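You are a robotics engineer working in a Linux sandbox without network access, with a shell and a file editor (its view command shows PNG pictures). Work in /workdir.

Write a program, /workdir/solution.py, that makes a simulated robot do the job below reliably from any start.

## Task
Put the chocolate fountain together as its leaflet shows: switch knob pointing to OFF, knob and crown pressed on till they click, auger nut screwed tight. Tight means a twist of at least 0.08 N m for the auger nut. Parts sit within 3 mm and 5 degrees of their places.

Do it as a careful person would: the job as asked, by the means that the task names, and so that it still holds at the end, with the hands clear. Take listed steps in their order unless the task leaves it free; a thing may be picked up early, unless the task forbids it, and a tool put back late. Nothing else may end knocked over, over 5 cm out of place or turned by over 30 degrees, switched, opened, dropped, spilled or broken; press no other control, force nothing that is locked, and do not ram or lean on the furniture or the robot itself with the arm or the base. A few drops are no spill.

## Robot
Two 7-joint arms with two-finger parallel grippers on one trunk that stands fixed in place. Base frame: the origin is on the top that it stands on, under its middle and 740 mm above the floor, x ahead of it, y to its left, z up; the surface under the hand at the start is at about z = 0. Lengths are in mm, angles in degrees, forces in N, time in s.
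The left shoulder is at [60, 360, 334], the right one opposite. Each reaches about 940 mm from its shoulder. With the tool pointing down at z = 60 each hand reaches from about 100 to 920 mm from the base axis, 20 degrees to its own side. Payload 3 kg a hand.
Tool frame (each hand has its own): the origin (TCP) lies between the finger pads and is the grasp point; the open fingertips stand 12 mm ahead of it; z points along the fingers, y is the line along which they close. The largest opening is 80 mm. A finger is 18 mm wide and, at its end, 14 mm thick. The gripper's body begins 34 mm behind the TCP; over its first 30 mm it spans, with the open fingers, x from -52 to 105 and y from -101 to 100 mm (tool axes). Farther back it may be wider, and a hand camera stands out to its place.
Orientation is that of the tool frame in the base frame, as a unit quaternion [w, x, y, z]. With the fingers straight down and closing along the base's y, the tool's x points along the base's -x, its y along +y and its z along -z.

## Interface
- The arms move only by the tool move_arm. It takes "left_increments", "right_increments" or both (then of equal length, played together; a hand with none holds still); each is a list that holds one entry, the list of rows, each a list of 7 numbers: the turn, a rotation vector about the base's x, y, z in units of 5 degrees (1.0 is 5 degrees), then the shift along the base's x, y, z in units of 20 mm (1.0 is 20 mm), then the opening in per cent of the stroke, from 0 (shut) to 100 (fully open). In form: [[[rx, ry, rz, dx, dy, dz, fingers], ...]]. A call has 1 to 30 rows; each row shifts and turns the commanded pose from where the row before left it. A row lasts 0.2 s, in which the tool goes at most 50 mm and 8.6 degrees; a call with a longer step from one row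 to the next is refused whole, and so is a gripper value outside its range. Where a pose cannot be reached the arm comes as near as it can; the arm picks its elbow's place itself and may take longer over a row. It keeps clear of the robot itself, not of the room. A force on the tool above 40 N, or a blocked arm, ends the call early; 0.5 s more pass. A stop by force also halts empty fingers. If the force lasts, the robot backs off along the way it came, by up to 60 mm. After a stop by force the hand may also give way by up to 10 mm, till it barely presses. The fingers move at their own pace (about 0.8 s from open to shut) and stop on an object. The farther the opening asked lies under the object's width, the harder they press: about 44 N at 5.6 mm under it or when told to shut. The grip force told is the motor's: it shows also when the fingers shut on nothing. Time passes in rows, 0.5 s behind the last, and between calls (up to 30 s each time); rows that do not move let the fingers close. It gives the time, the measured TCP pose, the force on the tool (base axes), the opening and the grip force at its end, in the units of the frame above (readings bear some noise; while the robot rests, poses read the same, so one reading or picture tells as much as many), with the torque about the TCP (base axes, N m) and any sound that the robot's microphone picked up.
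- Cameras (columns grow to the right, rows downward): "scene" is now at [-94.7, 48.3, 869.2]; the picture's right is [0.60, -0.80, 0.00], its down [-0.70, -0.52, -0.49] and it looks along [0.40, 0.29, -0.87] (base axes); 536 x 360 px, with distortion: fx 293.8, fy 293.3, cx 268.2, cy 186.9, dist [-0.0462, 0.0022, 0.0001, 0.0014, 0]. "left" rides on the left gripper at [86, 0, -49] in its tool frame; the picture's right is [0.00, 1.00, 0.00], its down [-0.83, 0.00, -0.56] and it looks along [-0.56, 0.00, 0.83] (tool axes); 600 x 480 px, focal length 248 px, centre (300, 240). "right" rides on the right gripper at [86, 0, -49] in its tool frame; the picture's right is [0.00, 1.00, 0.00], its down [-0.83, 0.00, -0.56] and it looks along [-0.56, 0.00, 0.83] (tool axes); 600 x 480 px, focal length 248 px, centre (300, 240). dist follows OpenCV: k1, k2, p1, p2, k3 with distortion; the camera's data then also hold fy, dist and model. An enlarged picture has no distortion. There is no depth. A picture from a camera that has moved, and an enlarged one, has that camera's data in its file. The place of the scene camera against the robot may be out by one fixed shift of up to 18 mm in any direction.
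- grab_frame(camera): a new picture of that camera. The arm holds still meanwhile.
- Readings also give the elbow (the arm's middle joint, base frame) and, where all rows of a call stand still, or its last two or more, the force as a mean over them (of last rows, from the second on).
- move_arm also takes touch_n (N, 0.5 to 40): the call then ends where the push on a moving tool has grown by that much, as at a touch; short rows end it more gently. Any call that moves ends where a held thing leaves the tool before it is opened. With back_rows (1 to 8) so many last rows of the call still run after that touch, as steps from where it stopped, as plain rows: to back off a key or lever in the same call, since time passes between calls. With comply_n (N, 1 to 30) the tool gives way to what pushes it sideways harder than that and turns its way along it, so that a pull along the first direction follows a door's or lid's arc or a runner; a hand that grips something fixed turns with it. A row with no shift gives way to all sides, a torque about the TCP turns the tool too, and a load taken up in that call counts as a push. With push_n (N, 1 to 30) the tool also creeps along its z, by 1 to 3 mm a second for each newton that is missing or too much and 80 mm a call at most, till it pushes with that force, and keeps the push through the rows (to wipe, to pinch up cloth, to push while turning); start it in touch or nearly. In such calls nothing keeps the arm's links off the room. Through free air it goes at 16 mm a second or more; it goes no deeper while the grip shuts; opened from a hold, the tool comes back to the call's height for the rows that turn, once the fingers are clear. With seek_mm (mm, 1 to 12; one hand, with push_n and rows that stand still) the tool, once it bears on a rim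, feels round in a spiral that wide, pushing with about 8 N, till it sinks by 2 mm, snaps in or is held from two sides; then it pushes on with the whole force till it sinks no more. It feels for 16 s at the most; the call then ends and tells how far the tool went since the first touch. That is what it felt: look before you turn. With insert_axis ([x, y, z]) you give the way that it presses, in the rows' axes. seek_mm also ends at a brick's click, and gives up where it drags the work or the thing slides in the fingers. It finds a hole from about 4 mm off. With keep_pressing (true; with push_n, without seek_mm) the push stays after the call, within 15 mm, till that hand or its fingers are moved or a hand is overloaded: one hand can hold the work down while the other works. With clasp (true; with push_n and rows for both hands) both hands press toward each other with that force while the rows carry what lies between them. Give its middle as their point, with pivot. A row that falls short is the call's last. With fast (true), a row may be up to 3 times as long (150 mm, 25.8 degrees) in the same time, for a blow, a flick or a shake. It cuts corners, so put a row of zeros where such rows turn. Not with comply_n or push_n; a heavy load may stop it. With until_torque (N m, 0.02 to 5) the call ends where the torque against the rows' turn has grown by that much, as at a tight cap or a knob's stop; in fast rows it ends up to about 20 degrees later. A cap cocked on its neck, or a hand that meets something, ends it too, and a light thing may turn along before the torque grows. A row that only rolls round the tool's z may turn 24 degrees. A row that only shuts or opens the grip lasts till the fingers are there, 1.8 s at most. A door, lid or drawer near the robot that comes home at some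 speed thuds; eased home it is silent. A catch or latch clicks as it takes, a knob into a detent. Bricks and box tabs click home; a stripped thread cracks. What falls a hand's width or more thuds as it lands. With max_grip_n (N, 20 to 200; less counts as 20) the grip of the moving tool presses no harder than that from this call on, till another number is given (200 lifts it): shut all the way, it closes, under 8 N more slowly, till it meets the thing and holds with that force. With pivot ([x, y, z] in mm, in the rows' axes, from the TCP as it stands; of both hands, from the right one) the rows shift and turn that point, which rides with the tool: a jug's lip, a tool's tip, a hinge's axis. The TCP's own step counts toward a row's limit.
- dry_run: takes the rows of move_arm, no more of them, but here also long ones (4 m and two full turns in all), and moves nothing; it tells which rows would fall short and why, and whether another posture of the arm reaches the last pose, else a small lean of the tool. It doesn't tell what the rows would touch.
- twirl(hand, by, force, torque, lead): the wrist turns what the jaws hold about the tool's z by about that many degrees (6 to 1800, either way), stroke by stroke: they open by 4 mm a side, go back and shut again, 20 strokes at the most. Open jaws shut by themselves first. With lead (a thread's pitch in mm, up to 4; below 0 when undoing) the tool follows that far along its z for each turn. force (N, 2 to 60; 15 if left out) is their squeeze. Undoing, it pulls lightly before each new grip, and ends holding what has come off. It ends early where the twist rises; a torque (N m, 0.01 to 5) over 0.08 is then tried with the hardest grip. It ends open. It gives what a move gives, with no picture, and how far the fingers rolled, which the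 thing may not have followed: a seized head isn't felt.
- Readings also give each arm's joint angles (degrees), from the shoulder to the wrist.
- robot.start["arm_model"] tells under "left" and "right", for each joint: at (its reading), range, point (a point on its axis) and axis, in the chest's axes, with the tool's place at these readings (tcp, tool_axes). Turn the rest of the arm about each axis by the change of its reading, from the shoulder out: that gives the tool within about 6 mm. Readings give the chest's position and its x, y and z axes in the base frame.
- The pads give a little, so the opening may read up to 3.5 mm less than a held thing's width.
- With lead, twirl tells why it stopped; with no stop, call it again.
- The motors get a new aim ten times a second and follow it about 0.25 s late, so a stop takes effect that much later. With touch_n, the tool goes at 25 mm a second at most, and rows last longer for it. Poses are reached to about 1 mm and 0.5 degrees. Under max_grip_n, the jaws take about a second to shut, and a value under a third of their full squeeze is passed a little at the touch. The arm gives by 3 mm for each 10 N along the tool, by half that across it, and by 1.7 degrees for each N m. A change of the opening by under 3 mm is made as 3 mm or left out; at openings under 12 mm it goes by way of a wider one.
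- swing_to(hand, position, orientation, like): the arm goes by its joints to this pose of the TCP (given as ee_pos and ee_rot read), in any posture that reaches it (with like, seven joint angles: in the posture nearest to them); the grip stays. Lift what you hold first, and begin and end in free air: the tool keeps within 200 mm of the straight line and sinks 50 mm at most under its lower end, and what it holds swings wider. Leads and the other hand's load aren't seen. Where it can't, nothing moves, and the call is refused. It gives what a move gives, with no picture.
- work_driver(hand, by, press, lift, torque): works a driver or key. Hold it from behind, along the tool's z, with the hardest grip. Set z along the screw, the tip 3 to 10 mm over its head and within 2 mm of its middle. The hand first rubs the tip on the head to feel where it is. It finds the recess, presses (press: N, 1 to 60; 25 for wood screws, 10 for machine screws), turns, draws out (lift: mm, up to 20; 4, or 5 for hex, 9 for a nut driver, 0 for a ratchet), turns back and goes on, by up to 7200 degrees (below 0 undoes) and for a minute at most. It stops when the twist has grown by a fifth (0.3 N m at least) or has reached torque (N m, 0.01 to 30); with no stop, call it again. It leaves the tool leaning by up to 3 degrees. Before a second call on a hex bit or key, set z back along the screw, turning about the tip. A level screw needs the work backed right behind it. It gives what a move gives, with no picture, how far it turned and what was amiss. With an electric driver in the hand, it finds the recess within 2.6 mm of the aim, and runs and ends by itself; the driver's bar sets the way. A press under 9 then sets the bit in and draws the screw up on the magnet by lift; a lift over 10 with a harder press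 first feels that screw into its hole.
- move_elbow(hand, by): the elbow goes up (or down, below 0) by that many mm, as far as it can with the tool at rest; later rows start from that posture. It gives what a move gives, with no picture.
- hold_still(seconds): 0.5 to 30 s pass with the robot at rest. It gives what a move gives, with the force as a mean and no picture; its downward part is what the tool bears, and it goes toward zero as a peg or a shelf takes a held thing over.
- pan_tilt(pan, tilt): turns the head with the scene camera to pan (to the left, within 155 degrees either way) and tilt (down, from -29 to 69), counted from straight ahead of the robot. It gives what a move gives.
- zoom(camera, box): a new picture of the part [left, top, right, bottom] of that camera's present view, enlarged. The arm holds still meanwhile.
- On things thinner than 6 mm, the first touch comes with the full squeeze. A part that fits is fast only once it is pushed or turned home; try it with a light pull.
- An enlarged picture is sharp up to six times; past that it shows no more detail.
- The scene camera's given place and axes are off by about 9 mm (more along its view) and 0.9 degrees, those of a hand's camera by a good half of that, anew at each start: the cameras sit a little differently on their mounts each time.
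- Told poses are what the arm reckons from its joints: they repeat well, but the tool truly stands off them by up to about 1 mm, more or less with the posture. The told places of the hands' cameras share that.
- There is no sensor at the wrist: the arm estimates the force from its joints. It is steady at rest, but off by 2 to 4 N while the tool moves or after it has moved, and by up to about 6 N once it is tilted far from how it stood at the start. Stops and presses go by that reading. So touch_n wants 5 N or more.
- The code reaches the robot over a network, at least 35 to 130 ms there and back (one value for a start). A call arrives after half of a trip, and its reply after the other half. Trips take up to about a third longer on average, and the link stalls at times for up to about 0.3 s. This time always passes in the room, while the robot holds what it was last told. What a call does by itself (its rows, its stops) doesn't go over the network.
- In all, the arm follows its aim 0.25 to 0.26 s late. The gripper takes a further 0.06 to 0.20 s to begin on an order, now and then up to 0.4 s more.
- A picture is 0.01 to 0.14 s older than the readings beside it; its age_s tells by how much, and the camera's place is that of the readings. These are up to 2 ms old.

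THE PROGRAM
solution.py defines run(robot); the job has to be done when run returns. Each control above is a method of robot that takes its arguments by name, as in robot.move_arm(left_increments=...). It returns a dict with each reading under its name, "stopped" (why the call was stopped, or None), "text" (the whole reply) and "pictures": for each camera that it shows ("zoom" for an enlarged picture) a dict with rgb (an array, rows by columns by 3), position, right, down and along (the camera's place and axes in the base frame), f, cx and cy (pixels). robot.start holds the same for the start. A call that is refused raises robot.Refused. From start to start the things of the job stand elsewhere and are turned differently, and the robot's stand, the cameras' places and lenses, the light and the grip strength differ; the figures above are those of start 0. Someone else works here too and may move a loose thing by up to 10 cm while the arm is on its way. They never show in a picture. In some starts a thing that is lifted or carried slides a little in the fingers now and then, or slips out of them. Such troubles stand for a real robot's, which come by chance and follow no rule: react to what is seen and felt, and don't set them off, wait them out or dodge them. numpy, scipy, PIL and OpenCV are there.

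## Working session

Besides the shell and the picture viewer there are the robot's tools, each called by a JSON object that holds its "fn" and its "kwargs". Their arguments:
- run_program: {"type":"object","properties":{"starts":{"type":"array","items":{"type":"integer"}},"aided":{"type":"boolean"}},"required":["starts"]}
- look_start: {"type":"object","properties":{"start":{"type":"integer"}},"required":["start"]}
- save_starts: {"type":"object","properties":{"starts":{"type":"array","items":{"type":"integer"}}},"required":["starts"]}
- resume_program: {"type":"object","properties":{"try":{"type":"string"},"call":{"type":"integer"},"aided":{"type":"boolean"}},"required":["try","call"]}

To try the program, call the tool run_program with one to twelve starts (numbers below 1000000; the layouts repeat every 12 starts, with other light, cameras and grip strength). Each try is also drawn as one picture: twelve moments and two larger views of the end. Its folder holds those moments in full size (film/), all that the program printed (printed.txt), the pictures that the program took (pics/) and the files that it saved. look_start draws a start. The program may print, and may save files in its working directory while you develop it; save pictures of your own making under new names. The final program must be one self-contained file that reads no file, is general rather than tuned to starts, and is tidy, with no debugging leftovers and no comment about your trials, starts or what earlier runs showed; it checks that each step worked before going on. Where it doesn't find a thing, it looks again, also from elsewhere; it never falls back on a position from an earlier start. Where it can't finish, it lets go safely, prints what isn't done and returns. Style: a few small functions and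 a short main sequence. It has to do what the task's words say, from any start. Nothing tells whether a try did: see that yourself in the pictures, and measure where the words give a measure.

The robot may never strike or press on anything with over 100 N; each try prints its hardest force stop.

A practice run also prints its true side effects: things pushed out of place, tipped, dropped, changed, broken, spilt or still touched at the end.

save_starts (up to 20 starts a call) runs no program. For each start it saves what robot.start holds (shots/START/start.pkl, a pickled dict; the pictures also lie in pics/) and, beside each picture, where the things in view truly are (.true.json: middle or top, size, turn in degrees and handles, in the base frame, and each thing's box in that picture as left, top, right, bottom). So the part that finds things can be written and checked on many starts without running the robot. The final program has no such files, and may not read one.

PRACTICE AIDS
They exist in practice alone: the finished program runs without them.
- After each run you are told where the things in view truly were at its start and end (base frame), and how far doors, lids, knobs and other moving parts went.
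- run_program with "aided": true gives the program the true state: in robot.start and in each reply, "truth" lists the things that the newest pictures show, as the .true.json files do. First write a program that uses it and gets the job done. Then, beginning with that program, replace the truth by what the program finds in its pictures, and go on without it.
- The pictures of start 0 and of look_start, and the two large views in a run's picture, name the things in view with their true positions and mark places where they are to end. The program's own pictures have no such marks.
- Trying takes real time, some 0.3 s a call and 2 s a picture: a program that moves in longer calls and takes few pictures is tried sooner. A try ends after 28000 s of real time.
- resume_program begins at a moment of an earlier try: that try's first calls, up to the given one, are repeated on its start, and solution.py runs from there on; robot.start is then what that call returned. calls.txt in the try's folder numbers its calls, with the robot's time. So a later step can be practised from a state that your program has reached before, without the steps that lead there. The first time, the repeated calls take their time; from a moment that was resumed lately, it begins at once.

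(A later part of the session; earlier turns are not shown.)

```bash
cd /workdir; cat src/4_vision.py
```

```text
# ---------------------------------------------------------------- seeing

def camera_pose(picture):
    pose = shift(*picture['position'])
    pose[:3, :3] = Rotation.from_matrix(np.c_[picture['right'], picture['down'], picture['along']]).as_matrix()
    return pose


def sample(image, pixels, how=cv2.INTER_LINEAR):
    pixels = pixels.astype(np.float32)
    return np.concatenate([cv2.remap(image, block[..., 0], block[..., 1], how)
                           for block in np.array_split(pixels, len(pixels) // 30000 + 1)])


class View:
    """A picture of a hand camera, with the hand's pose and the picture's edges and tints."""

    def __init__(self, arm, picture):
        self.told = camera_pose(picture)
        self.camera, self.tool, self.gap = self.told @ arm.correction, self.told @ inv(arm.mount), arm.gap
        self.focal, self.centre = picture['f'], np.array([picture['cx'], picture['cy']]) - 0.5
        self.image = cv2.GaussianBlur(np.sqrt(picture['rgb'].astype(np.float32) * 255), (0, 0), 0.8)
        dx, dy = (cv2.Sobel(self.image, -1, *order) / 8 for order in ((1, 0), (0, 1)))
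        self.noise = np.sqrt(np.median((dx * dx + dy * dy).sum(2)))
        thin = cv2.Canny(np.int16(28 * dx), np.int16(28 * dy), 13 + 32 * self.noise, 16 + 48 * self.noise, L2gradient=True)
        across = np.arctan2(2 * (dx * dy).sum(2), (dx * dx - dy * dy).sum(2))
        self.distances = np.array([cv2.distanceTransform(np.uint8(thin * np.cos(across - angle) < 190), cv2.DIST_L2, 3)
                                   for angle in np.arange(12) * np.pi / 6])       # to the next edge of each direction
        tints = np.log(self.image + 1) @ np.float32([[2 / 3, 2, 1], [2 / 3, -2, 1], [2 / 3, 0, -2]])
        self.tints = tints - np.median(tints[:len(tints) // 2], (0, 1))            # lighter, redder, yellower

    def project(self, points):
        local = apply(inv(self.camera), points)
        return self.centre + self.focal * local[..., :2] / np.maximum(local[..., 2:], 1)

    def scale(self, points):
        """Pixels to the mm at these points."""
        return self.focal / norm(points - self.camera[:3, 3], axis=1).mean()

    def normals(self, points, tangents):
        along = self.project(points + 0.1 * tangents) - self.project(points)
        return along[..., ::-1] * [1, -1] / (norm(along, axis=-1, keepdims=True) + 1e-9)

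    def inside(self, pixels):
        return np.all((pixels > 4) & (pixels < np.array(self.image.shape[1::-1]) - 5), -1)

    def behind_hand(self, rays):
        x, y, z = np.moveaxis(apply(inv(self.tool), rays), -1, 0)
        x, y = np.abs(x), np.abs(y) - self.gap / 2
        return ((x < 11) & (y > -1) & (y < 16) & (z < 13.5) | (x < 13) & (y > 3) & (y < 29) & (z < -5)
                | (x < 25) & (z < -32)).any(-1)

    def outline(self, part, pose, edges, scene):
        """The points and tangents of these edges that the camera can see, in the part's frame."""
        eye = self.camera[:3, 3]
        points, tangents = map(np.concatenate, zip(*(edge((inv(pose) @ self.camera)[:3, 3]) for edge in edges)))
        placed = apply(pose, points)
        rays = placed[:, None] + np.geomspace(0.003, 0.9, 150)[:, None] * (eye - placed)[:, None]
        hidden = self.behind_hand(rays) | ~self.inside(self.project(placed))
        for other, other_pose in {**scene, part: pose}.items():
            x, y, z = np.moveaxis(apply(inv(other_pose), rays), 2, 0)
            grow = -0.3 if other is part else 0.3
            for at_x, at_y, low, high, out0, out1, in0, in1 in other.solids:
                radius, share = np.hypot(x - at_x, y - at_y), (z - low) / (high - low)
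                hidden |= ((z > low + 0.2) & (z < high - 0.2) & (radius < out0 + share * (out1 - out0) + grow)
                           & (radius > (in0 + share * (in1 - in0) - grow if in0 else -1))).any(1)
        return points[~hidden], tangents[~hidden]

    def near(self, poses, points, tangents, tolerance):
        """For each pose, what share of the outline has an edge along it within about so many pixels."""
        poses = np.float32(inv(self.camera) @ poses)[:, :3]
        x, y, z = np.moveaxis(poses @ np.float32(np.c_[points, np.ones(len(points))].T), 1, 0)
        u, v, w = np.moveaxis(poses[..., :3] @ np.float32(tangents.T), 1, 0)
        direction = np.rint(np.arctan2(v * z - y * w, u * z - x * w) * np.float32(12 / np.pi) + 6).astype(int) % 12
        column, row = (np.rint(middle + self.focal * side / np.maximum(z, 1)).astype(int).clip(0, size - 1)
                       for side, middle, size in zip((x, y), self.centre.tolist(), self.image.shape[1::-1]))
        return np.mean(1 / (1 + (self.distances[direction, row, column] / tolerance) ** 2), 1)

    def off_tint(self, spots, radius, z, *tint):
        """For each spot, how far the colours on a ring around it are from this tint."""
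        pixels = self.project(spots[:, None] + np.c_[*polar(radius, np.arange(0, 360, 30)), np.full(12, z)])
        return np.where(self.inside(pixels), norm((sample(self.tints, pixels) - tint) * [0.35, 1.2, 1.2], axis=2), 1)

    def snap(self, points, tangents, reach):
        """For each point of an outline: the strongest edge across it, its normal, and whether there is one."""
        pixels, normals = self.project(points), self.normals(points, tangents)
        steps = np.arange(-reach - 1, reach + 1.1, 0.5)
        profile = sample(self.image, pixels[:, None] + steps[:, None] * normals[:, None], cv2.INTER_CUBIC)
        slope = norm(profile[:, 2:] - profile[:, :-2], axis=2)
        peaks = np.where((slope[:, 1:-1] >= slope[:, :-2]) & (slope[:, 1:-1] >= slope[:, 2:]), slope[:, 1:-1], 0)
        best, each = (peaks * (1 - 0.5 * np.abs(steps[2:-2]) / reach)).argmax(1), np.arange(len(points))
        before, peak, after = (slope[each, best + k] for k in range(3))
        offset = steps[2:-2][best] + np.clip(0.25 * (before - after) / (before - 2 * peak + after - 1e-6), -0.5, 0.5)
        return pixels + offset[:, None] * normals, normals, peaks[each, best] > 0.8 + 2 * self.noise


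def look(arm, part=None, pose=None, margin=0.):
    """Take a picture: the whole view, or enlarged to the part's edges with a margin in mm."""
    if part is None:
        return View(arm, arm.robot.grab_frame(camera=arm.side)['pictures'][arm.side])
    lens = arm.robot.start['pictures'][arm.side]
    size = np.array(lens['rgb'].shape[1::-1]) / 2
    relative = inv(arm.pose @ arm.mount @ arm.correction) @ pose
    local = apply(relative, np.concatenate([edge(inv(relative)[:3, 3])[0] for edge in [*part.edges, *part.marks]]))
    local[:, 2] = np.maximum(local[:, 2], 10)
    low, high = ((size + lens['f'] * (local[:, :2] + side * margin) / local[:, 2:]).clip(0, 2 * size)
                 for side in (-1, 1))
    low, high = low.min(0), high.max(0)
    half = size * np.clip(((high - low) / size).max() / 2, 1 / 6, 1)
    middle = np.clip((low + high) / 2, half, 2 * size - half)
    box = np.r_[middle - half, middle + half].round().astype(int).tolist()
    return View(arm, arm.robot.zoom(camera=arm.side, box=box)['pictures']['zoom'])


def search(view, part, pose, edges, ranges, scene, pivot=np.eye(4)):
    """Coarse-to-fine search within these ranges (shifts and turns at the pivot): the best pose and its score."""
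    def moved(steps):
        return pose @ pivot @ nudges(steps * ranges) @ inv(pivot)

    points, tangents = view.outline(part, pose, edges, scene)
    if len(points) < 8:
        return pose, -1.
    points, tangents = (values[::len(values) // 200 + 1] for values in (points, tangents))
    placed, rng = apply(pose, points), np.random.default_rng(0)
    slopes = np.sum((view.project(apply(moved(np.eye(6) / 100), points)) - view.project(placed)) * 100
                    * view.normals(placed, tangents @ pose[:3, :3].T), 2)
    stiffness = slopes @ slopes.T / len(points)
    count = 20 * 2 ** np.count_nonzero(ranges)
    steps = rng.uniform(-1, 1, (4 * count, 1, 6)) * rng.uniform(0, 1, (4 * count, 1, 1)) ** 0.4
    for survivors, tolerance in zip((160, 80, 40, 20, 10, 5, 1), np.geomspace(1.5 + np.trace(stiffness) ** 0.5 / 12, 1.5, 7)):
        scores = view.near(moved(steps.reshape(-1, 6)), points, tangents, tolerance).reshape(steps.shape[:2])
        scores -= 0.02 * ((steps * np.sign(ranges)) ** 2).sum(2)
        best = np.argsort(-scores.max(1))[:survivors]
        parents = steps[best, scores[best].argmax(1)]
        spread = inv(stiffness / (0.6 * tolerance) ** 2 + 12 * np.eye(6))
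        steps = rng.multivariate_normal(np.zeros(6), spread, (len(best), 2 * count // len(best) + 1))
        steps = (parents[:, None] + steps - steps[:, :1] * (np.arange(steps.shape[1]) == 0)[:, None]).clip(-1.3, 1.3)
    return moved(parents[0]), scores.max()


def adjust(view, part, pose, edges, leeway, scene, pivot=np.eye(4)):
    """Least-squares fit of a pose to the picture's edges; also tells what share of the outline lies on them.

    The leeway tells how far each shift and turn at the pivot may plausibly go.
    """
    def moved(values):
        return pose @ pivot @ nudges(values * leeway) @ inv(pivot)

    def misfits(values):
        return np.where(seen, ((view.project(apply(moved(values), points)) - pixels) * normals).sum(1) / unit, 9)

    values = np.zeros(6)
    for reach in (4, 2.5):
        now = moved(values)
        points, tangents = view.outline(part, now, edges, scene)
        if len(points) < 8:
            return pose, 0.
        unit = max(1, 0.2 * view.scale(apply(now, points)))
        pixels, normals, seen = view.snap(apply(now, points), tangents @ now[:3, :3].T, reach * unit)
        values = least_squares(lambda v: np.r_[misfits(v), v], values, loss='cauchy', f_scale=reach / 3).x
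    return moved(values), np.mean(1 / (1 + (misfits(values) / 1.5) ** 4))


def fit(view, part, pose, ranges, leeway, scene, pivot=np.eye(4)):
    """Where the part is in this view, within these ranges of `pose`; the last range is for its own turn."""
    edges = [*part.edges, *part.marks] if 0 < ranges[5] < 10 else part.edges
    pose = search(view, part, pose, [*edges, *part.rough], [*ranges[:5], ranges[5] * (0 < ranges[5] < 10)], scene, pivot)[0]
    pose, share = adjust(view, part, pose, edges, [*leeway[:5], 0], scene, pivot)
    if part.marks and ranges[5]:
        span = min(ranges[5], 30)
        pose = max((search(view, part, pose @ turn(z=angle), part.marks, [0, 0, 0, 0, 0, span], scene)
                    for angle in range(span - ranges[5], ranges[5], 2 * span)), key=lambda found: found[1])[0]
        pose, share = adjust(view, part, pose, [*part.edges, *part.marks], [*leeway[:5], 3], scene, pivot)
    return pose, share


def any_way_up(views, part, point, scene):
    """The pose of a part that lies about this point, however it is turned, and how well it fits there."""
    def refine(pose, ranges):
        shares = []
        for view in views:
            pose, share = fit(view, part, pose, ranges, [2] * 5, scene, middle)
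            shares.append(share)
        sunk = max(0, resting(part, pose)[2, 3] - pose[2, 3] - 2)
        buried = np.mean(gaps_to(scene, apply(pose, part.rims)) == 0)
        return np.mean(shares) - sunk / 50 - max(0, buried - 0.15) - tilt_of(pose) / 3000, pose

    middle, reach = shift(z=part.height / 2), 8 + 0.3 * part.size
    found = []
    for tilt, count in (0, 1), (40, 6), (90, 10), (140, 6), (180, 1):
        for heading in np.arange(count) * 360 / count:
            pose = shift(*point) @ turn(z=heading) @ turn(y=tilt) @ inv(middle)
            pose = search(views[0], part, pose, [*part.edges, *part.rough], [reach] * 3 + [25, 25, 0], scene, middle)[0]
            found.append(refine(pose, [4, 4, 4, 6, 6, 0]))
    found = [refine(pose, [2, 2, 2, 2, 2, 180]) for _, pose in sorted(found, key=lambda each: each[0])[-4:]]
    return max(found, key=lambda each: each[0])[::-1]


def scan(views, part, spots):
    """How much each spot looks like the part standing there, in each view."""
    scores = np.zeros((len(views), len(spots)))
    for view, score in zip(views, scores):
        eye = view.camera[:3, 3]
        penalty = np.median(view.off_tint(spots, *part.skin), 1) if part.skin else np.zeros(len(spots))
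        likely = penalty < 0.3
        if likely.any():
            away = (eye - spots[likely])[:, :2]
            poses = nudges(np.c_[spots[likely], 0 * away, np.degrees(np.arctan2(away[:, 1], away[:, 0]))])
            typical = shift(eye[0] + 60, eye[1] + 60, spots[0, 2]) @ turn(z=225)
            points, tangents = view.outline(part, typical, [*part.edges, *part.rough], {})
            some = np.linspace(0, len(points) - 1, 70).round().astype(int)
            score[likely] = view.near(poses, points[some], tangents[some], 2.2) - penalty[likely]
    return scores
```

```bash
cd /workdir; cat src/5_job.py
```

```text
# ---------------------------------------------------------------- finding the parts

PARKING = {'left': shift(200, 780, 350) @ pointing_down(60), 'right': shift(400, -260, 400) @ pointing_down(0)}
LOOKOUTS = [shift(325, y, 325) @ pointing_down(0, -20) for y in (270, 480, 720)]
SLIDES = [5, 1.5, 7, 4, 14, 8], [6, 2, 13, 6, 14, 25]      # how far a part may slide in the fingers: a little, a lot
SPOTS = np.array(list(product(np.arange(-20, 490, 4.), np.arange(50, 1000, 4.), [0.])))


class Cell:
    """The robot, where the parts are known to be, and which of them are mounted."""

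    def __init__(self, robot):
        self.robot, self.rng = robot, np.random.default_rng(0)
        self.left, self.right = Arm(robot, 'left'), Arm(robot, 'right')
        self.where, self.mounted, self.fastened = {}, [BASE, SHAFT], set()
        self.views, self.before = [], []        # the latest survey, and the first one of this step

    def room(self, ignore=()):
        """For each of the SPOTS, how far it is from the leaflets and the known parts."""
        return np.min([LEAFLETS[0] - SPOTS[:, 0]]
                      + [norm(SPOTS[:, :2] - apply(pose, np.array([[x, y, 0]]))[:, :2], axis=1) - outer
                         for part, pose in self.where.items() if part not in ignore
                         for x, y, _, _, outer, *_ in part.solids], 0)

    def seat(self, part):
        """Where a part belongs; the auger is keyed to the base's drive, which stands through the basin."""
        place = self.where[part.onto][:3, 3] + [0, 0, part.seat[2] - part.onto.seat[2]]
        return shift(*place) @ turn(z=yaw_of(self.where[BASE if part is AUGER else part.onto]))

    def threaded(self, part):
        """Whether a loose part is somewhere on the way down to its seat."""
        return part.onto is not None and norm((self.where[part] - self.seat(part))[:2, 3]) < 15

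    def lowered(self, part):
        """Whether a loose part is on its seat, or so near it that it may be pressed, screwed or tapped home."""
        rise = self.where[part][2, 3] - part.seat[2]
        return self.threaded(part) and abs(rise) < (25 if part in TIERS else part.snug + 2.5)

    def others(self, part):
        return {other: pose for other, pose in self.where.items() if other is not part}

    def scene(self, arm):
        """Everything that may hide an edge from this arm's camera."""
        return {**self.where, arm.part: arm.pose @ arm.held} if arm.part else self.where


def park(cell, arm):
    if norm((arm.pose - PARKING[arm.side])[:3, 3]) > 5:
        reach(cell, arm, [[PARKING[arm.side]]])


def overlook(cell, arm, point, heading):
    """Bring the hand to a point or above it, as upright as it can, heading that far from straight outward."""
    outward = shift(*point) @ turn(z=np.degrees(np.arctan2(*(point - arm.points[0])[1::-1])))
    ways = list(product((0, 40, 80, 130), (0, 12, 24, 36, 48), (0, -30, 30, -60, 60)))
    reach(cell, arm, [[outward @ shift(z=z) @ turn(y=lean) @ pointing_down(heading + angle)] for z, lean, angle in ways],
          bias=np.abs(ways) @ [2, 3, 2])


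def locate(cell, part, z=0.):
    """Find a standing part in the survey pictures; None if they do not show it."""
    spots = SPOTS[cell.room() > 0.6 * part.radius] + [0, 0, z]
    scores = scan(cell.views, part, spots)
    merit = [0.3, 0.7] @ np.sort(scores, 0)[-2:]
    best = merit.argmax()
    if merit[best] < 0.45:
        return None
    return fit(cell.views[scores[:, best].argmax()], part, shift(*spots[best]), [4, 4, 0, 0, 0, 180],
               [2, 2, 0, 0, 0], cell.where)[0]


def survey(cell, spread=0.):
    """Look over the table and note what stands on it; `spread` varies the places to look from."""
    arm, views = cell.left, {}
    for index in (0, 1, 2) if arm.pose[1, 3] < 480 else (2, 1, 0):
        aside = shift(*spread * cell.rng.uniform([0, -70, 0], [60, 70, 70]))
        reach(cell, arm, [[aside @ LOOKOUTS[index] @ turn(z=spread * cell.rng.uniform(-25, 25))]])
        views[index] = look(arm)
    known, cell.where, cell.views = cell.where, {}, [views[index] for index in range(3)]
    shown = BASIN if BASIN in cell.mounted else BASE
    pose = locate(cell, shown, shown.seat[2])
    if pose is None or shown in known and norm((pose - known[shown])[:2, 3]) < 15:
        cell.where = {part: known[part] for part in cell.mounted if part in known}
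    elif shown is BASE:
        cell.where = {part: pose @ shift(*part.seat) for part in cell.mounted}
    else:
        cell.where = {part: shift(*(pose - known[BASIN])[:2, 3]) @ known[part] for part in cell.mounted}
    for part in (BASIN, LARGE, MEDIUM, SMALL, TOWER, STAND, CROWN, NUT, KNOB):
        if part not in cell.mounted and (pose := locate(cell, part)) is not None:
            cell.where[part] = pose
    if AUGER not in cell.mounted and STAND in cell.where:
        cell.where[AUGER] = cell.where[STAND] @ shift(z=12)


def newcomers(cell, part):
    """The places where the survey shows the most change since the step began."""
    points = np.concatenate([SPOTS + [0, 0, z] for z in range(12, 230, 8)])
    votes = []
    for old, new in zip(cell.before, cell.views):
        change = norm(np.array([new.tints - old.tints, new.tints]) * [0.35, 1.2, 1.2], axis=3).min(0).clip(0, 0.25)
        change = cv2.GaussianBlur(cv2.erode(change, np.ones((3, 3))), (0, 0), 0.35 * part.size)
        pixels = new.project(points)
        votes.append(sample(change, pixels[:, None])[:, 0] * new.inside(pixels))
    merit = [0.1, 0.6, 0.3] @ np.sort(votes, 0) * (1 - points[:, 2] / 600)
    for _ in range(5):
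        best = points[merit.argmax()]
        yield best
        merit[norm(points - best, axis=1) < 1.5 * part.size + 25] = 0


def rummage(cell, arm, part, hints):
    """Look closely, at these poses and wherever something has changed, for a part that may lie any way up."""
    middle, best, needed = shift(z=part.height / 2), None, 0.62
    for point in [*((pose @ middle)[:3, 3] for pose in hints if pose is not None), *newcomers(cell, part)]:
        views = []
        for heading in -90, 90:
            with suppress(OutOfReach):
                overlook(cell, arm, point + [0, 0, 50 + part.size], heading)
                views.append(look(arm, part, shift(*point) @ inv(middle), part.size))
        if views:
            pose, share = any_way_up(views, part, point, cell.others(part))
            if share > needed:
                best, needed = pose, share
            if share > 0.78:
                break
    cell.where.pop(part, None)
    if best is not None:
        cell.where[part] = upright(best, best[2, 3]) if tilt_of(best) < 3 else best


def find(cell, arm, part):
    """Survey the table for a part; after a mishap, or if it does not show, search on."""
    last = cell.where.get(part)
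    arm.fingers(80)
    survey(cell)
    if cell.before and part is not BASE:
        rummage(cell, arm, part, [last, cell.where.get(part)])
    cell.before = cell.before or cell.views
    for _ in range(2):
        if part not in cell.where:
            survey(cell, 1)
    if part not in cell.where:
        raise Stuck(f'the {part.name} is not to be seen')


def examine(cell, arm, part, ranges, leeway=(2, 2, 1, 0, 0)):
    """Measure a part's pose in an enlarged picture."""
    view = look(arm, part, cell.where[part], max(ranges[:3]) + 2)
    pose, share = fit(view, part, cell.where[part], ranges, leeway, cell.scene(arm))
    if share < 0.6:
        raise Stuck(f'the {part.name} is not where it was expected')
    cell.where[part] = pose
    return view


def calibrate(cell, arm):
    """Find how the camera truly sits on the hand: seen from all sides, the base must come out at one place."""
    start, sightings = cell.where[BASE][:3, 3].copy(), []
    for height, heading in (110, -90), (110, 90), (230, 90), (230, -90):
        overlook(cell, arm, start + [0, 0, height], heading)
        view = examine(cell, arm, BASE, [25, 25, 20, 0, 0, 15], (9, 9, 9, 0, 0))
        sightings.append((view.told, inv(view.camera) @ cell.where[BASE]))

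    def scatter(values):
        places = [(told @ nudges(values[:6]) @ local)[:3, 3] - [*values[6:], 0] for told, local in sightings]
        return np.r_[np.ravel(places), values[:3] / 60, values[3:6] / 3]

    result = least_squares(scatter, [0] * 6 + [*start[:2]])
    if np.abs(result.fun).max() > 2:
        raise Stuck('the base moved while the camera was being calibrated')
    arm.correction = nudges(result.x[:6])
    mean = np.mean([told @ arm.correction @ local for told, local in sightings], 0)
    cell.where[BASE] = shift(*result.x[6:]) @ turn(z=yaw_of(mean))


# ---------------------------------------------------------------- handling

@dataclass
class Grips:
    holds: np.ndarray       # poses of the tool in the part's frame
    costs: np.ndarray
    width: float            # of the part between the fingers


def approach(part, pose, grip):
    """The tool clear of the part, above it if it stands and else drawn back, and the tool at this grip."""
    tool = pose @ grip
    if tilt_of(pose) < 5 and tilt_of(grip) > 120:
        return [shift(z=part.height - part.grip_z + 37) @ tool, tool]
    return [tool @ shift(z=-45), tool]


def lowest(cell, part, held):
    """The tool's pose with the part on its seat, or as near to it as the auger's tip lets the palm come."""
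    tool = cell.seat(part) @ inv(held)
    if AUGER in cell.mounted:
        tool[2, 3] = max(tool[2, 3], cell.where[AUGER][2, 3] + AUGER.height + 2 - PALM)
    return tool


def feeds(cell, part, held):
    """For each way that the part fits: the tool drawn aside to see the seat, above the seat, and on it."""
    chains = []
    for angle in np.arange(0, 360, part.period or 30):
        above = shift(z=part.travel + 12) @ cell.seat(part) @ turn(z=angle) @ inv(held)
        aside = shift(*-(part.radius + 12) * (part is not BASIN) * above[:2, 0], 25) @ above
        chains.append([aside, above, shift(z=3) @ lowest(cell, part, held @ turn(z=-angle))])
    return chains


def beneath(cell, part):
    return [other for other in cell.mounted if other.seat[:2] == part.seat[:2]]


def ring(part, lean):
    """Grips from all round a standing part, in its frame, with the hand leaning that far from its axis."""
    return [shift(z=part.grip_z) @ pointing_down(heading, -lean) @ shift(z=-lean / 11)
            for heading in range(0, 360, 60 if part is BASIN else 6 if lean > 40 else 15)]


def mounting_grips(cell, arm, part):
    """The grips by which the arm can mount a part, and what each costs."""
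    holds, costs = [], []
    for lean in (lean for lean in (0, 8, 19, 31) if lean <= part.lean):
        grips = ring(part, lean)
        groups = [feeds(cell, part, inv(grip)) for grip in (grips if part.period else grips[:1])]
        holds += grips
        costs += [*np.full(len(grips), 1.5 * lean) + 2 * least_costs(cell, arm, groups, [part, *beneath(cell, part)])]
    return Grips(np.array(holds)[np.isfinite(costs)], np.array(costs)[np.isfinite(costs)], part.width)


def moving_grips(part):
    """The grips by which a standing part may be moved."""
    leans = (0, 8) if part is BASIN else (0, 8, 19, 31, 41, 48, 55)
    holds, costs = zip(*((grip, 1.5 * lean) for lean in leans for grip in ring(part, lean)))
    return Grips(np.array(holds), np.array(costs), part.width)


def rescuing_grips(part, pose, z, width, radius, cant, at):
    """The grips from above on one handle of a part that lies anyhow; best with hand and camera toward its top."""
    uphill = np.degrees(np.arctan2(pose[2, 1], pose[2, 0]))
    ways = product(uphill + np.arange(0, 360, 18), np.arange(-180, 180, 9 if radius else 7.5), (0, 180)[:1 + bool(radius)])
    tools = pose @ shift(*at) @ [turn(z=heading) @ shift(0, radius, z) @ turn(x=cant) @ pointing_down(0, lean)
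                                 @ turn(z=roll) @ shift(z=-3) for heading, lean, roll in ways]
    tools = tools[tools[:, 2, 2] < -0.3]
    tips = np.array(list(product((-9, 9), (-width / 2 - 20, width / 2 + 20), [12])))
    lifts = np.maximum(0, 2 - apply(tools, tips)[..., 2].min(1))
    tools[:, 2, 3] += lifts
    holds = inv(pose) @ tools
    hand = np.r_[HAND, finger_balls(width + 12)]
    free = (part.distances(np.eye(4), apply(holds, hand[:, :3])).min(2) > hand[:, 3]).all(1) & (lifts < 8)
    costs = 1.5 * np.degrees(np.arccos(-holds[:, 2, 2].clip(-1, 1))) + 45 * (holds[:, 2, 0] < 0) + 5 * lifts
    return Grips(holds[free], costs[free], width)


def hover(cell, arm, part, grips):
    """Bring the open hand over a part and, if it stands, look closely; returns the grip that the hand is set for."""
    arm.fingers(grips.width + 12)
    z = cell.where[part][2, 3]
    for turned in (15,) if part is BASE else (180, 15) if part.period else (0,):
        chains = [approach(part, cell.where[part], grip) for grip in grips.holds]
        grip = grips.holds[reach(cell, arm, chains, [part], grips.costs)]
        if tilt_of(cell.where[part]) > 1:
            break
        examine(cell, arm, part, [10, 10, 0, 0, 0, turned])
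        cell.where[part][2, 3] = z
    return grip


def grasp(cell, arm, part, grips):
    """Grip a part in the best of these ways."""
    grip = hover(cell, arm, part, grips)
    clear, tool = approach(part, cell.where[part], grip)
    arm.move(clear)
    if arm.move(tool, speed=25, touch_n=7)['stopped']:
        if norm(difference(arm.pose, tool)[0]) > 5:
            raise Stuck(f'the fingers met something beside the {part.name}')
        arm.move(arm.aim @ shift(z=-1), speed=10)
    arm.fingers(0)
    if abs(arm.gap - grips.width + 1) > 3.5:
        raise Stuck(f'the fingers did not close on the {part.name}')
    arm.part, arm.held, arm.clicked = part, inv(arm.aim) @ cell.where[part], False


def pick(cell, arm, part, grips):
    """Grip a part and lift it free."""
    grasp(cell, arm, part, grips)
    rise, pose = part.height - part.grip_z + 37, cell.where[part]
    if cell.threaded(part):
        rise = part.seat[2] + part.travel + 20 - pose[2, 3]
    elif BASIN in cell.mounted and norm((pose - cell.where[BASIN])[:2, 3]) < BASIN.radius + part.radius:
        rise = max(rise, BASIN.seat[2] + BASIN.height + 15 + (resting(part, pose) - pose)[2, 3])
    del cell.where[part]
    arm.move(*[shift(z=rise) @ arm.aim] * 2, speed=40)


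def pick_anyhow(cell, arm, part):
    """Pick a part up by the first of its handles that the hand can get at, if there is one."""
    pose = cell.where[part]
    choices = [moving_grips(part)] * int(tilt_of(pose) < 30)
    for grips in choices + [rescuing_grips(part, pose, *handle) for handle in part.handles]:
        with suppress(OutOfReach):
            return pick(cell, arm, part, grips)


def rake(cell, arm, part):
    """Push a part that the hand cannot get at toward open table, with the fingers shut."""
    rims, room = apply(cell.where[part], part.rims), cell.room([part])
    merit = np.minimum(room, 140) - 0.5 * np.maximum(0, 330 - norm(SPOTS[:, :2] - arm.points[0, :2], axis=1))
    middle, strokes, costs = rims.mean(0), [], []
    for angle, length in product(range(0, 360, 15), (50, 110)):
        way = turn(z=angle)[:3, 0]
        swept = rims + np.linspace(15, length, 6)[:, None, None] * way
        if gaps_to(cell.others(part), swept).min() > 1 and swept[-1, :, 0].max() < max(LEAFLETS[0], *rims[:, 0]):
            start = shift(*(middle - (np.max((middle - rims) @ way) + 21) * way)[:2], 17)
            strokes += [[shift(*step * way) @ start @ pointing_down(heading, lean) for step in (0, length / 2, length + 8)]
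                        for heading, lean in product(range(0, 360, 30), (15, 0, -20, -40))]
            costs += [-4 * merit[norm(SPOTS - middle - length * way, axis=1).argmin()]] * 48
    arm.fingers(0)
    costs += least_costs(cell, arm, [[stroke[1:]] for stroke in strokes], [part])
    start, _, end = strokes[reach(cell, arm, [[shift(z=60) @ start, start] for start, *_ in strokes], bias=costs)]
    if not arm.move(start, speed=25, touch_n=7)['stopped']:
        arm.move(end, speed=25, touch_n=12)
    cell.where[part] = shift(*(arm.pose - start)[:2, 3]) @ cell.where[part]
    arm.move(shift(z=60) @ arm.aim, speed=50)


def check_hold(arm):
    """Measure how the part sits in the fingers."""
    part = arm.part
    view = look(arm, part, arm.pose @ arm.held, 8)
    fits = [fit(view, part, view.tool @ arm.held, ranges, [2, 1, 2, 1, 3], {}, inv(arm.held)) for ranges in SLIDES]
    pose, share = fits[int(fits[1][1] > fits[0][1] + 0.04)]
    if share < 0.66:
        raise Stuck(f'the {part.name} is not in the fingers as it was gripped')
    arm.held = inv(view.tool) @ pose


def release(cell, arm):
    """Open the fingers and draw them up."""
    part, arm.part = arm.part, None
    cell.where[part] = arm.pose @ arm.held
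    arm.fingers(min(80, arm.gap + 13))
    arm.move(approach(part, arm.aim @ arm.held, inv(arm.held))[0], speed=50)


def free_spots(cell, arm, part):
    """Some bare places on the table with room for the part and the hand, the handiest first."""
    bare = np.min([view.off_tint(SPOTS, part.radius + 8, 0, 0, 0, 0).max(1) for view in cell.views], 0) < 0.3
    room = np.minimum(cell.room(), SPOTS[:, 1] - NEIGHBOUR[0] - 100) - part.radius
    own, builder = (norm(SPOTS[:, :2] - each.points[0, :2], axis=1) for each in (arm, cell.left))
    merit = np.minimum(room, 50) - 0.1 * np.abs(builder - 420) - 0.3 * np.maximum(0, 320 - builder)
    spots, open_ = [], bare & (room > 10) & (builder > 150 + part.radius) & (own < 820)
    while open_.any() and len(spots) < 12:
        spots.append(SPOTS[open_][merit[open_].argmax()])
        open_ &= norm(SPOTS - spots[-1], axis=1) > 45
    return spots


def set_down(cell, arm, tilts):
    """Put the held part on a free spot where it can be gripped well, at the first of these tilts that will do."""
    part, grip, lying = arm.part, inv(arm.held), tilts[0] > 45
    places = [shift(*spot) @ turn(z=angle) for spot in free_spots(cell, arm, part) for angle in range(0, 360, 30)]
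    axis = np.cross(grip[:3, 2], [0, 0, -1])
    tipped = [resting(part, turn(*tilt * axis / (norm(axis) + 1e-9))) for tilt in tilts]
    rest = tipped[0] if lying else np.eye(4)
    later = rescuing_grips(part, rest, *part.handles[0]) if lying else mounting_grips(cell, cell.left, part)
    some = np.argsort(later.costs)[::len(later.costs) // 25 + 1]
    groups = [[[tool] for tool in place @ rest @ later.holds[some]] for place in places]
    costs = least_costs(cell, cell.left, groups, [part], np.tile(later.costs[some], len(places))).clip(0, 800)
    costs = np.repeat(costs.reshape(-1, 12).min(1), 12) if part.period < 360 and not lying else costs
    poses = [shift(z=3) @ place @ pose for pose in tipped for place in places]
    chains = [[shift(z=40) @ pose @ grip, *approach(part, pose, grip)[::-1]] for pose in poses]
    index = reach(cell, arm, chains, bias=np.add.outer(20 * np.array(tilts), costs + np.arange(len(places)) / 2).ravel())
    arm.move(shift(z=9) @ chains[index][1], speed=40)
    arm.move(shift(z=-6) @ chains[index][1], speed=8, touch_n=6)
    release(cell, arm)
    cell.where[part] = places[index % len(places)] @ rest


def hand_over(cell, giver, taker):
    """Turn the held part's top toward the other hand and let that take it."""
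    part, grips = giver.part, moving_grips(giver.part)
    stages = [shift(x, y, 350) @ turn(z=heading) @ turn(y=tilt)
              for x, y, heading, tilt in product((320, 420), (0, 100), (-120, -90, -60), (60, 75, 90, 105))]
    costs = least_costs(cell, taker, [[[tool] for tool in stage @ ring(part, 8)[::2]] for stage in stages])
    tools = np.array([stage @ turn(z=angle) @ inv(giver.held) for stage in stages for angle in range(0, 360, 20)])
    reach(cell, giver, [[tool, tool @ shift(z=-60)] for tool in tools], bias=np.repeat(2 * costs, 18) + 80 * tools[:, 2, 2])
    check_hold(giver)
    cell.where[part] = giver.pose @ giver.held
    try:
        grasp(cell, taker, part, grips)
    finally:
        del cell.where[part]
    giver.part = None
    giver.fingers(giver.gap + 10)
    giver.move(giver.aim @ shift(z=-60), speed=40)
    park(cell, giver)


def stand(cell, arm):
    """Stand the held part on the table, as upright as the hand can get it, so that it rights itself."""
    tilts = tilt_of(turn(x=180) @ arm.held) - np.array([90, 75, 63, 58, 54, 48, 40, 25, 20])
    set_down(cell, arm, [0, *tilts[(tilts > 0) & (tilts < arm.part.steady)]])


def empty_hands(cell):
    """Put down what is held: standing if that can be done, else on its side, else by way of the other hand."""
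    left, right = cell.left, cell.right
    if left.part:
        with suppress(OutOfReach):
            stand(cell, left)
    if left.part in (AUGER, TOWER, NUT):
        with suppress(OutOfReach):
            set_down(cell, left, [90, 100])
    if left.part:
        hand_over(cell, left, right)
    if right.part:
        stand(cell, right)
    park(cell, right)


def fetch(cell, arm, part):
    """Get a part into the hand; one that cannot be gripped fit for mounting is first put down in a better way."""
    grips = mounting_grips(cell, arm, part)
    for _ in range(5):
        with suppress(OutOfReach):
            return pick(cell, arm, part, grips)
        pick_anyhow(cell, arm, part)
        if raked := not arm.part:
            rake(cell, arm, part)
        empty_hands(cell)
        if raked or tilt_of(cell.where[part]) > 1:
            find(cell, arm, part)
    raise OutOfReach(f'the hand cannot get a good grip on the {part.name}')


def make_room(cell, arm):
    """Slide the base outward if it stands too near the arm for an upright hand."""
    start = cell.where[BASE][:3, 3]
    reach_out = norm(SPOTS[:, :2] - arm.points[0, :2], axis=1)
    if norm(start[:2] - arm.points[0, :2]) > 315:
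        return
    crowding = 5 * np.maximum(0, 335 - reach_out) + 3 * np.maximum(0, 95 - cell.room([BASE, SHAFT]))
    slide = shift(*SPOTS[np.argmin(norm(SPOTS - start, axis=1) + crowding)] - start)
    grips = moving_grips(BASE)
    grips.costs += least_costs(cell, arm, [[[slide @ tool]] for tool in cell.where[BASE] @ grips.holds], [BASE])
    grasp(cell, arm, BASE, grips)
    arm.move(slide @ arm.aim, speed=25)
    release(cell, arm)
    calibrate(cell, arm)


# ---------------------------------------------------------------- mounting

def lower(arm, goal):
    """Go gently down to this pose, feeling for the way in if something is met; tells whether it got there."""
    arm.move(shift(z=-2) @ goal, speed=14, touch_n=12)
    if arm.pose[2, 3] > goal[2, 3]:
        arm.move(arm.aim, arm.aim, push_n=9, seek_mm=2, insert_axis=[0, 0, -1])
        arm.aim = arm.pose
        arm.move(shift(*(arm.pose - goal)[:2, 3], -2) @ goal, speed=14, touch_n=12)
    return arm.pose[2, 3] < goal[2, 3]


def feed(cell, arm):
    """Line the held part up with its seat and lower it till it is free no more; tells whether it went on."""
    part = arm.part
    check_hold(arm)
    index = reach(cell, arm, feeds(cell, part, arm.held), beneath(cell, part))
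    if part is not BASIN:       # which hides its seat
        examine(cell, arm, part.onto, [6, 6, 0, 0, 0, 15 * (part.onto is BASIN)])
    arm.move(*[feeds(cell, part, arm.held)[index][1]] * 2, speed=60)
    check_hold(arm)
    if part is NUT and (tilt_of(turn(x=180) @ arm.held) > 3 or norm(arm.held[:2, 3]) > 2.5):
        raise Stuck('the auger nut is askew in the fingers')
    _, above, goal = feeds(cell, part, arm.held)[index]
    arm.move(*[shift(z=-9) @ above] * 2, speed=30)
    if not (went_on := lower(arm, shift(z=part.snug) @ goal)):
        arm.move(above, speed=30)
    return went_on


def press(arm):
    """Push the held part down till it clicks; tells whether it did."""
    start, rest = arm.aim, arm.force[2]
    while not arm.clicked and arm.force[2] - rest < 33 and arm.aim[2, 3] > start[2, 3] - 20:
        arm.move(shift(z=-1.2) @ arm.aim, speed=6)
    arm.move(shift(z=max(0, arm.force[2] - rest) / 3.3) @ arm.aim, speed=10)
    return arm.clicked


def screw(arm):
    """Turn the held nut down; tells whether it became tight."""
    arm.move(shift(z=-5) @ arm.aim, speed=4, touch_n=5)
    for _ in range(6):
        reply = arm.read(arm.robot.twirl(hand=arm.side, by=1800, force=20, torque=0.13, lead=1))
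        arm.aim = arm.pose
        if 'twist' in (reply['stopped'] or ''):
            return True
    return False


def point(cell, arm):
    """Turn the held knob on its shaft till it points to OFF, which is away from the basin."""
    knob = arm.aim @ arm.held
    arm.move(knob @ turn(z=-yaw_of(inv(cell.seat(KNOB)) @ knob)) @ inv(arm.held), speed=15)


def fasten(cell, arm):
    """Press or screw the held part home if it needs that, and let go of it."""
    part = arm.part
    if part.snug and part not in cell.fastened and (screw if part is NUT else press)(arm):
        cell.fastened.add(part)
    if part is KNOB:
        point(cell, arm)
    release(cell, arm)
    if part.snug and part not in cell.fastened:
        raise Stuck(f'the {part.name} is not fast')


def tap(cell, arm, part):
    """Free a tier that has jammed on the tower by a touch on the high side of its skirt."""
    high = np.degrees(np.arctan2(*-cell.where[part][1::-1, 2]))
    rise = cell.where[part][2, 3] - part.seat[2] + 0.8 * part.radius * np.sin(np.radians(tilt_of(cell.where[part])))
    ways = list(product(range(-60, 61, 20), (15, 30, 45), (0, 90, 180, 270)))
    ends = [shift(*cell.seat(part)[:3, 3]) @ turn(z=high + angle) @ shift(0.8 * part.radius, 0, 10) @ turn(y=lean)
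            @ pointing_down(heading) @ shift(z=-15) for angle, lean, heading in ways]
    arm.fingers(0)
    index = reach(cell, arm, [[shift(z=rise + 20) @ end, end] for end in ends], [part], np.abs(ways) @ [2, 0, 0])
    start = arm.aim
    arm.move(ends[index], speed=15, touch_n=7)
    arm.move(start, speed=40)


def seated(cell, arm, part):
    """See whether the part sits on its seat."""
    seat = cell.seat(part)
    cell.where[part] = seat @ turn(z=yaw_of(cell.where[part]) - yaw_of(seat))
    examine(cell, arm, part, [4, 4, 25, 12, 12, 0] if part in TIERS else [3, 3, 6, 0, 0, 10], (2, 2, 3, 1, 1))
    offset, spin = difference(seat, cell.where[part])
    return norm(offset) < 2.7 and tilt_of(cell.where[part]) < 3 and (part is not KNOB or abs(spin[2]) < 4)


def verify(cell, arm, part):
    """Note the part as mounted once it is seen on its seat, if need be from other sides."""
    for heading in (None, 90, -90, 60, -60):
        if heading:
            arm.fingers(80)
            overlook(cell, arm, cell.seat(part)[:3, 3] + [0, 0, part.height + part.travel], heading)
        with suppress(Stuck):
            if seated(cell, arm, part):
                cell.where[part] = upright(cell.where[part], part.seat[2])
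                return cell.mounted.append(part)
            if part in TIERS and heading:
                tap(cell, arm, part)
    raise Stuck(f'the {part.name} does not sit right')


def install(cell, arm, part):
    """Mount a part, going on from wherever it is; what is on its seat already is never pulled off."""
    empty_hands(cell)
    if part in cell.fastened:
        cell.where[part] = cell.seat(part)
    else:
        find(cell, arm, part)
    if not cell.lowered(part):
        if part is BASIN:
            hover(cell, arm, BASE, moving_grips(BASE))
        fetch(cell, arm, part)
        if not any(feed(cell, arm) for _ in range(3)):
            raise Stuck(f'the {part.name} does not go on')
    elif part.snug:
        grasp(cell, arm, part, mounting_grips(cell, arm, part))
    if arm.part:
        fasten(cell, arm)
    verify(cell, arm, part)


def prepare(cell, arm, part):
    find(cell, arm, part)
    calibrate(cell, arm)
    make_room(cell, arm)
    cell.where[SHAFT] = cell.where[BASE] @ shift(*SHAFT.seat)


def persist(cell, step, part):
    """Do a step; after a mishap, get the hand clear and try again."""
    arm, cell.before = cell.left, []
    for tries_left in reversed(range(6)):
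        try:
            return step(cell, arm, part)
        except (Stuck, cell.robot.Refused) as trouble:
            print(f'Trouble: {trouble}.')
            if not tries_left:
                raise
        if not arm.part:
            arm.fingers(max(arm.opening, min(80, arm.gap + 13)))
        arm.move(shift(z=30) @ arm.aim, speed=50)


def withdraw(cell):
    """Put down whatever is still held, if need be right where it is, and get the hands clear."""
    with suppress(Stuck):
        empty_hands(cell)
    for arm in cell.left, cell.right:
        if arm.part:
            arm.move(shift(z=-arm.aim[2, 3]) @ arm.aim, speed=20, touch_n=6)
            release(cell, arm)
        park(cell, arm)


def run(robot):
    cell = Cell(robot)
    try:
        park(cell, cell.right)
        persist(cell, prepare, BASE)
        for part in STEPS:
            persist(cell, install, part)
    except (Stuck, robot.Refused):
        print('Not done:', ', '.join(part.name for part in STEPS if part not in cell.mounted))
    with suppress(Stuck, robot.Refused):
        withdraw(cell)
```

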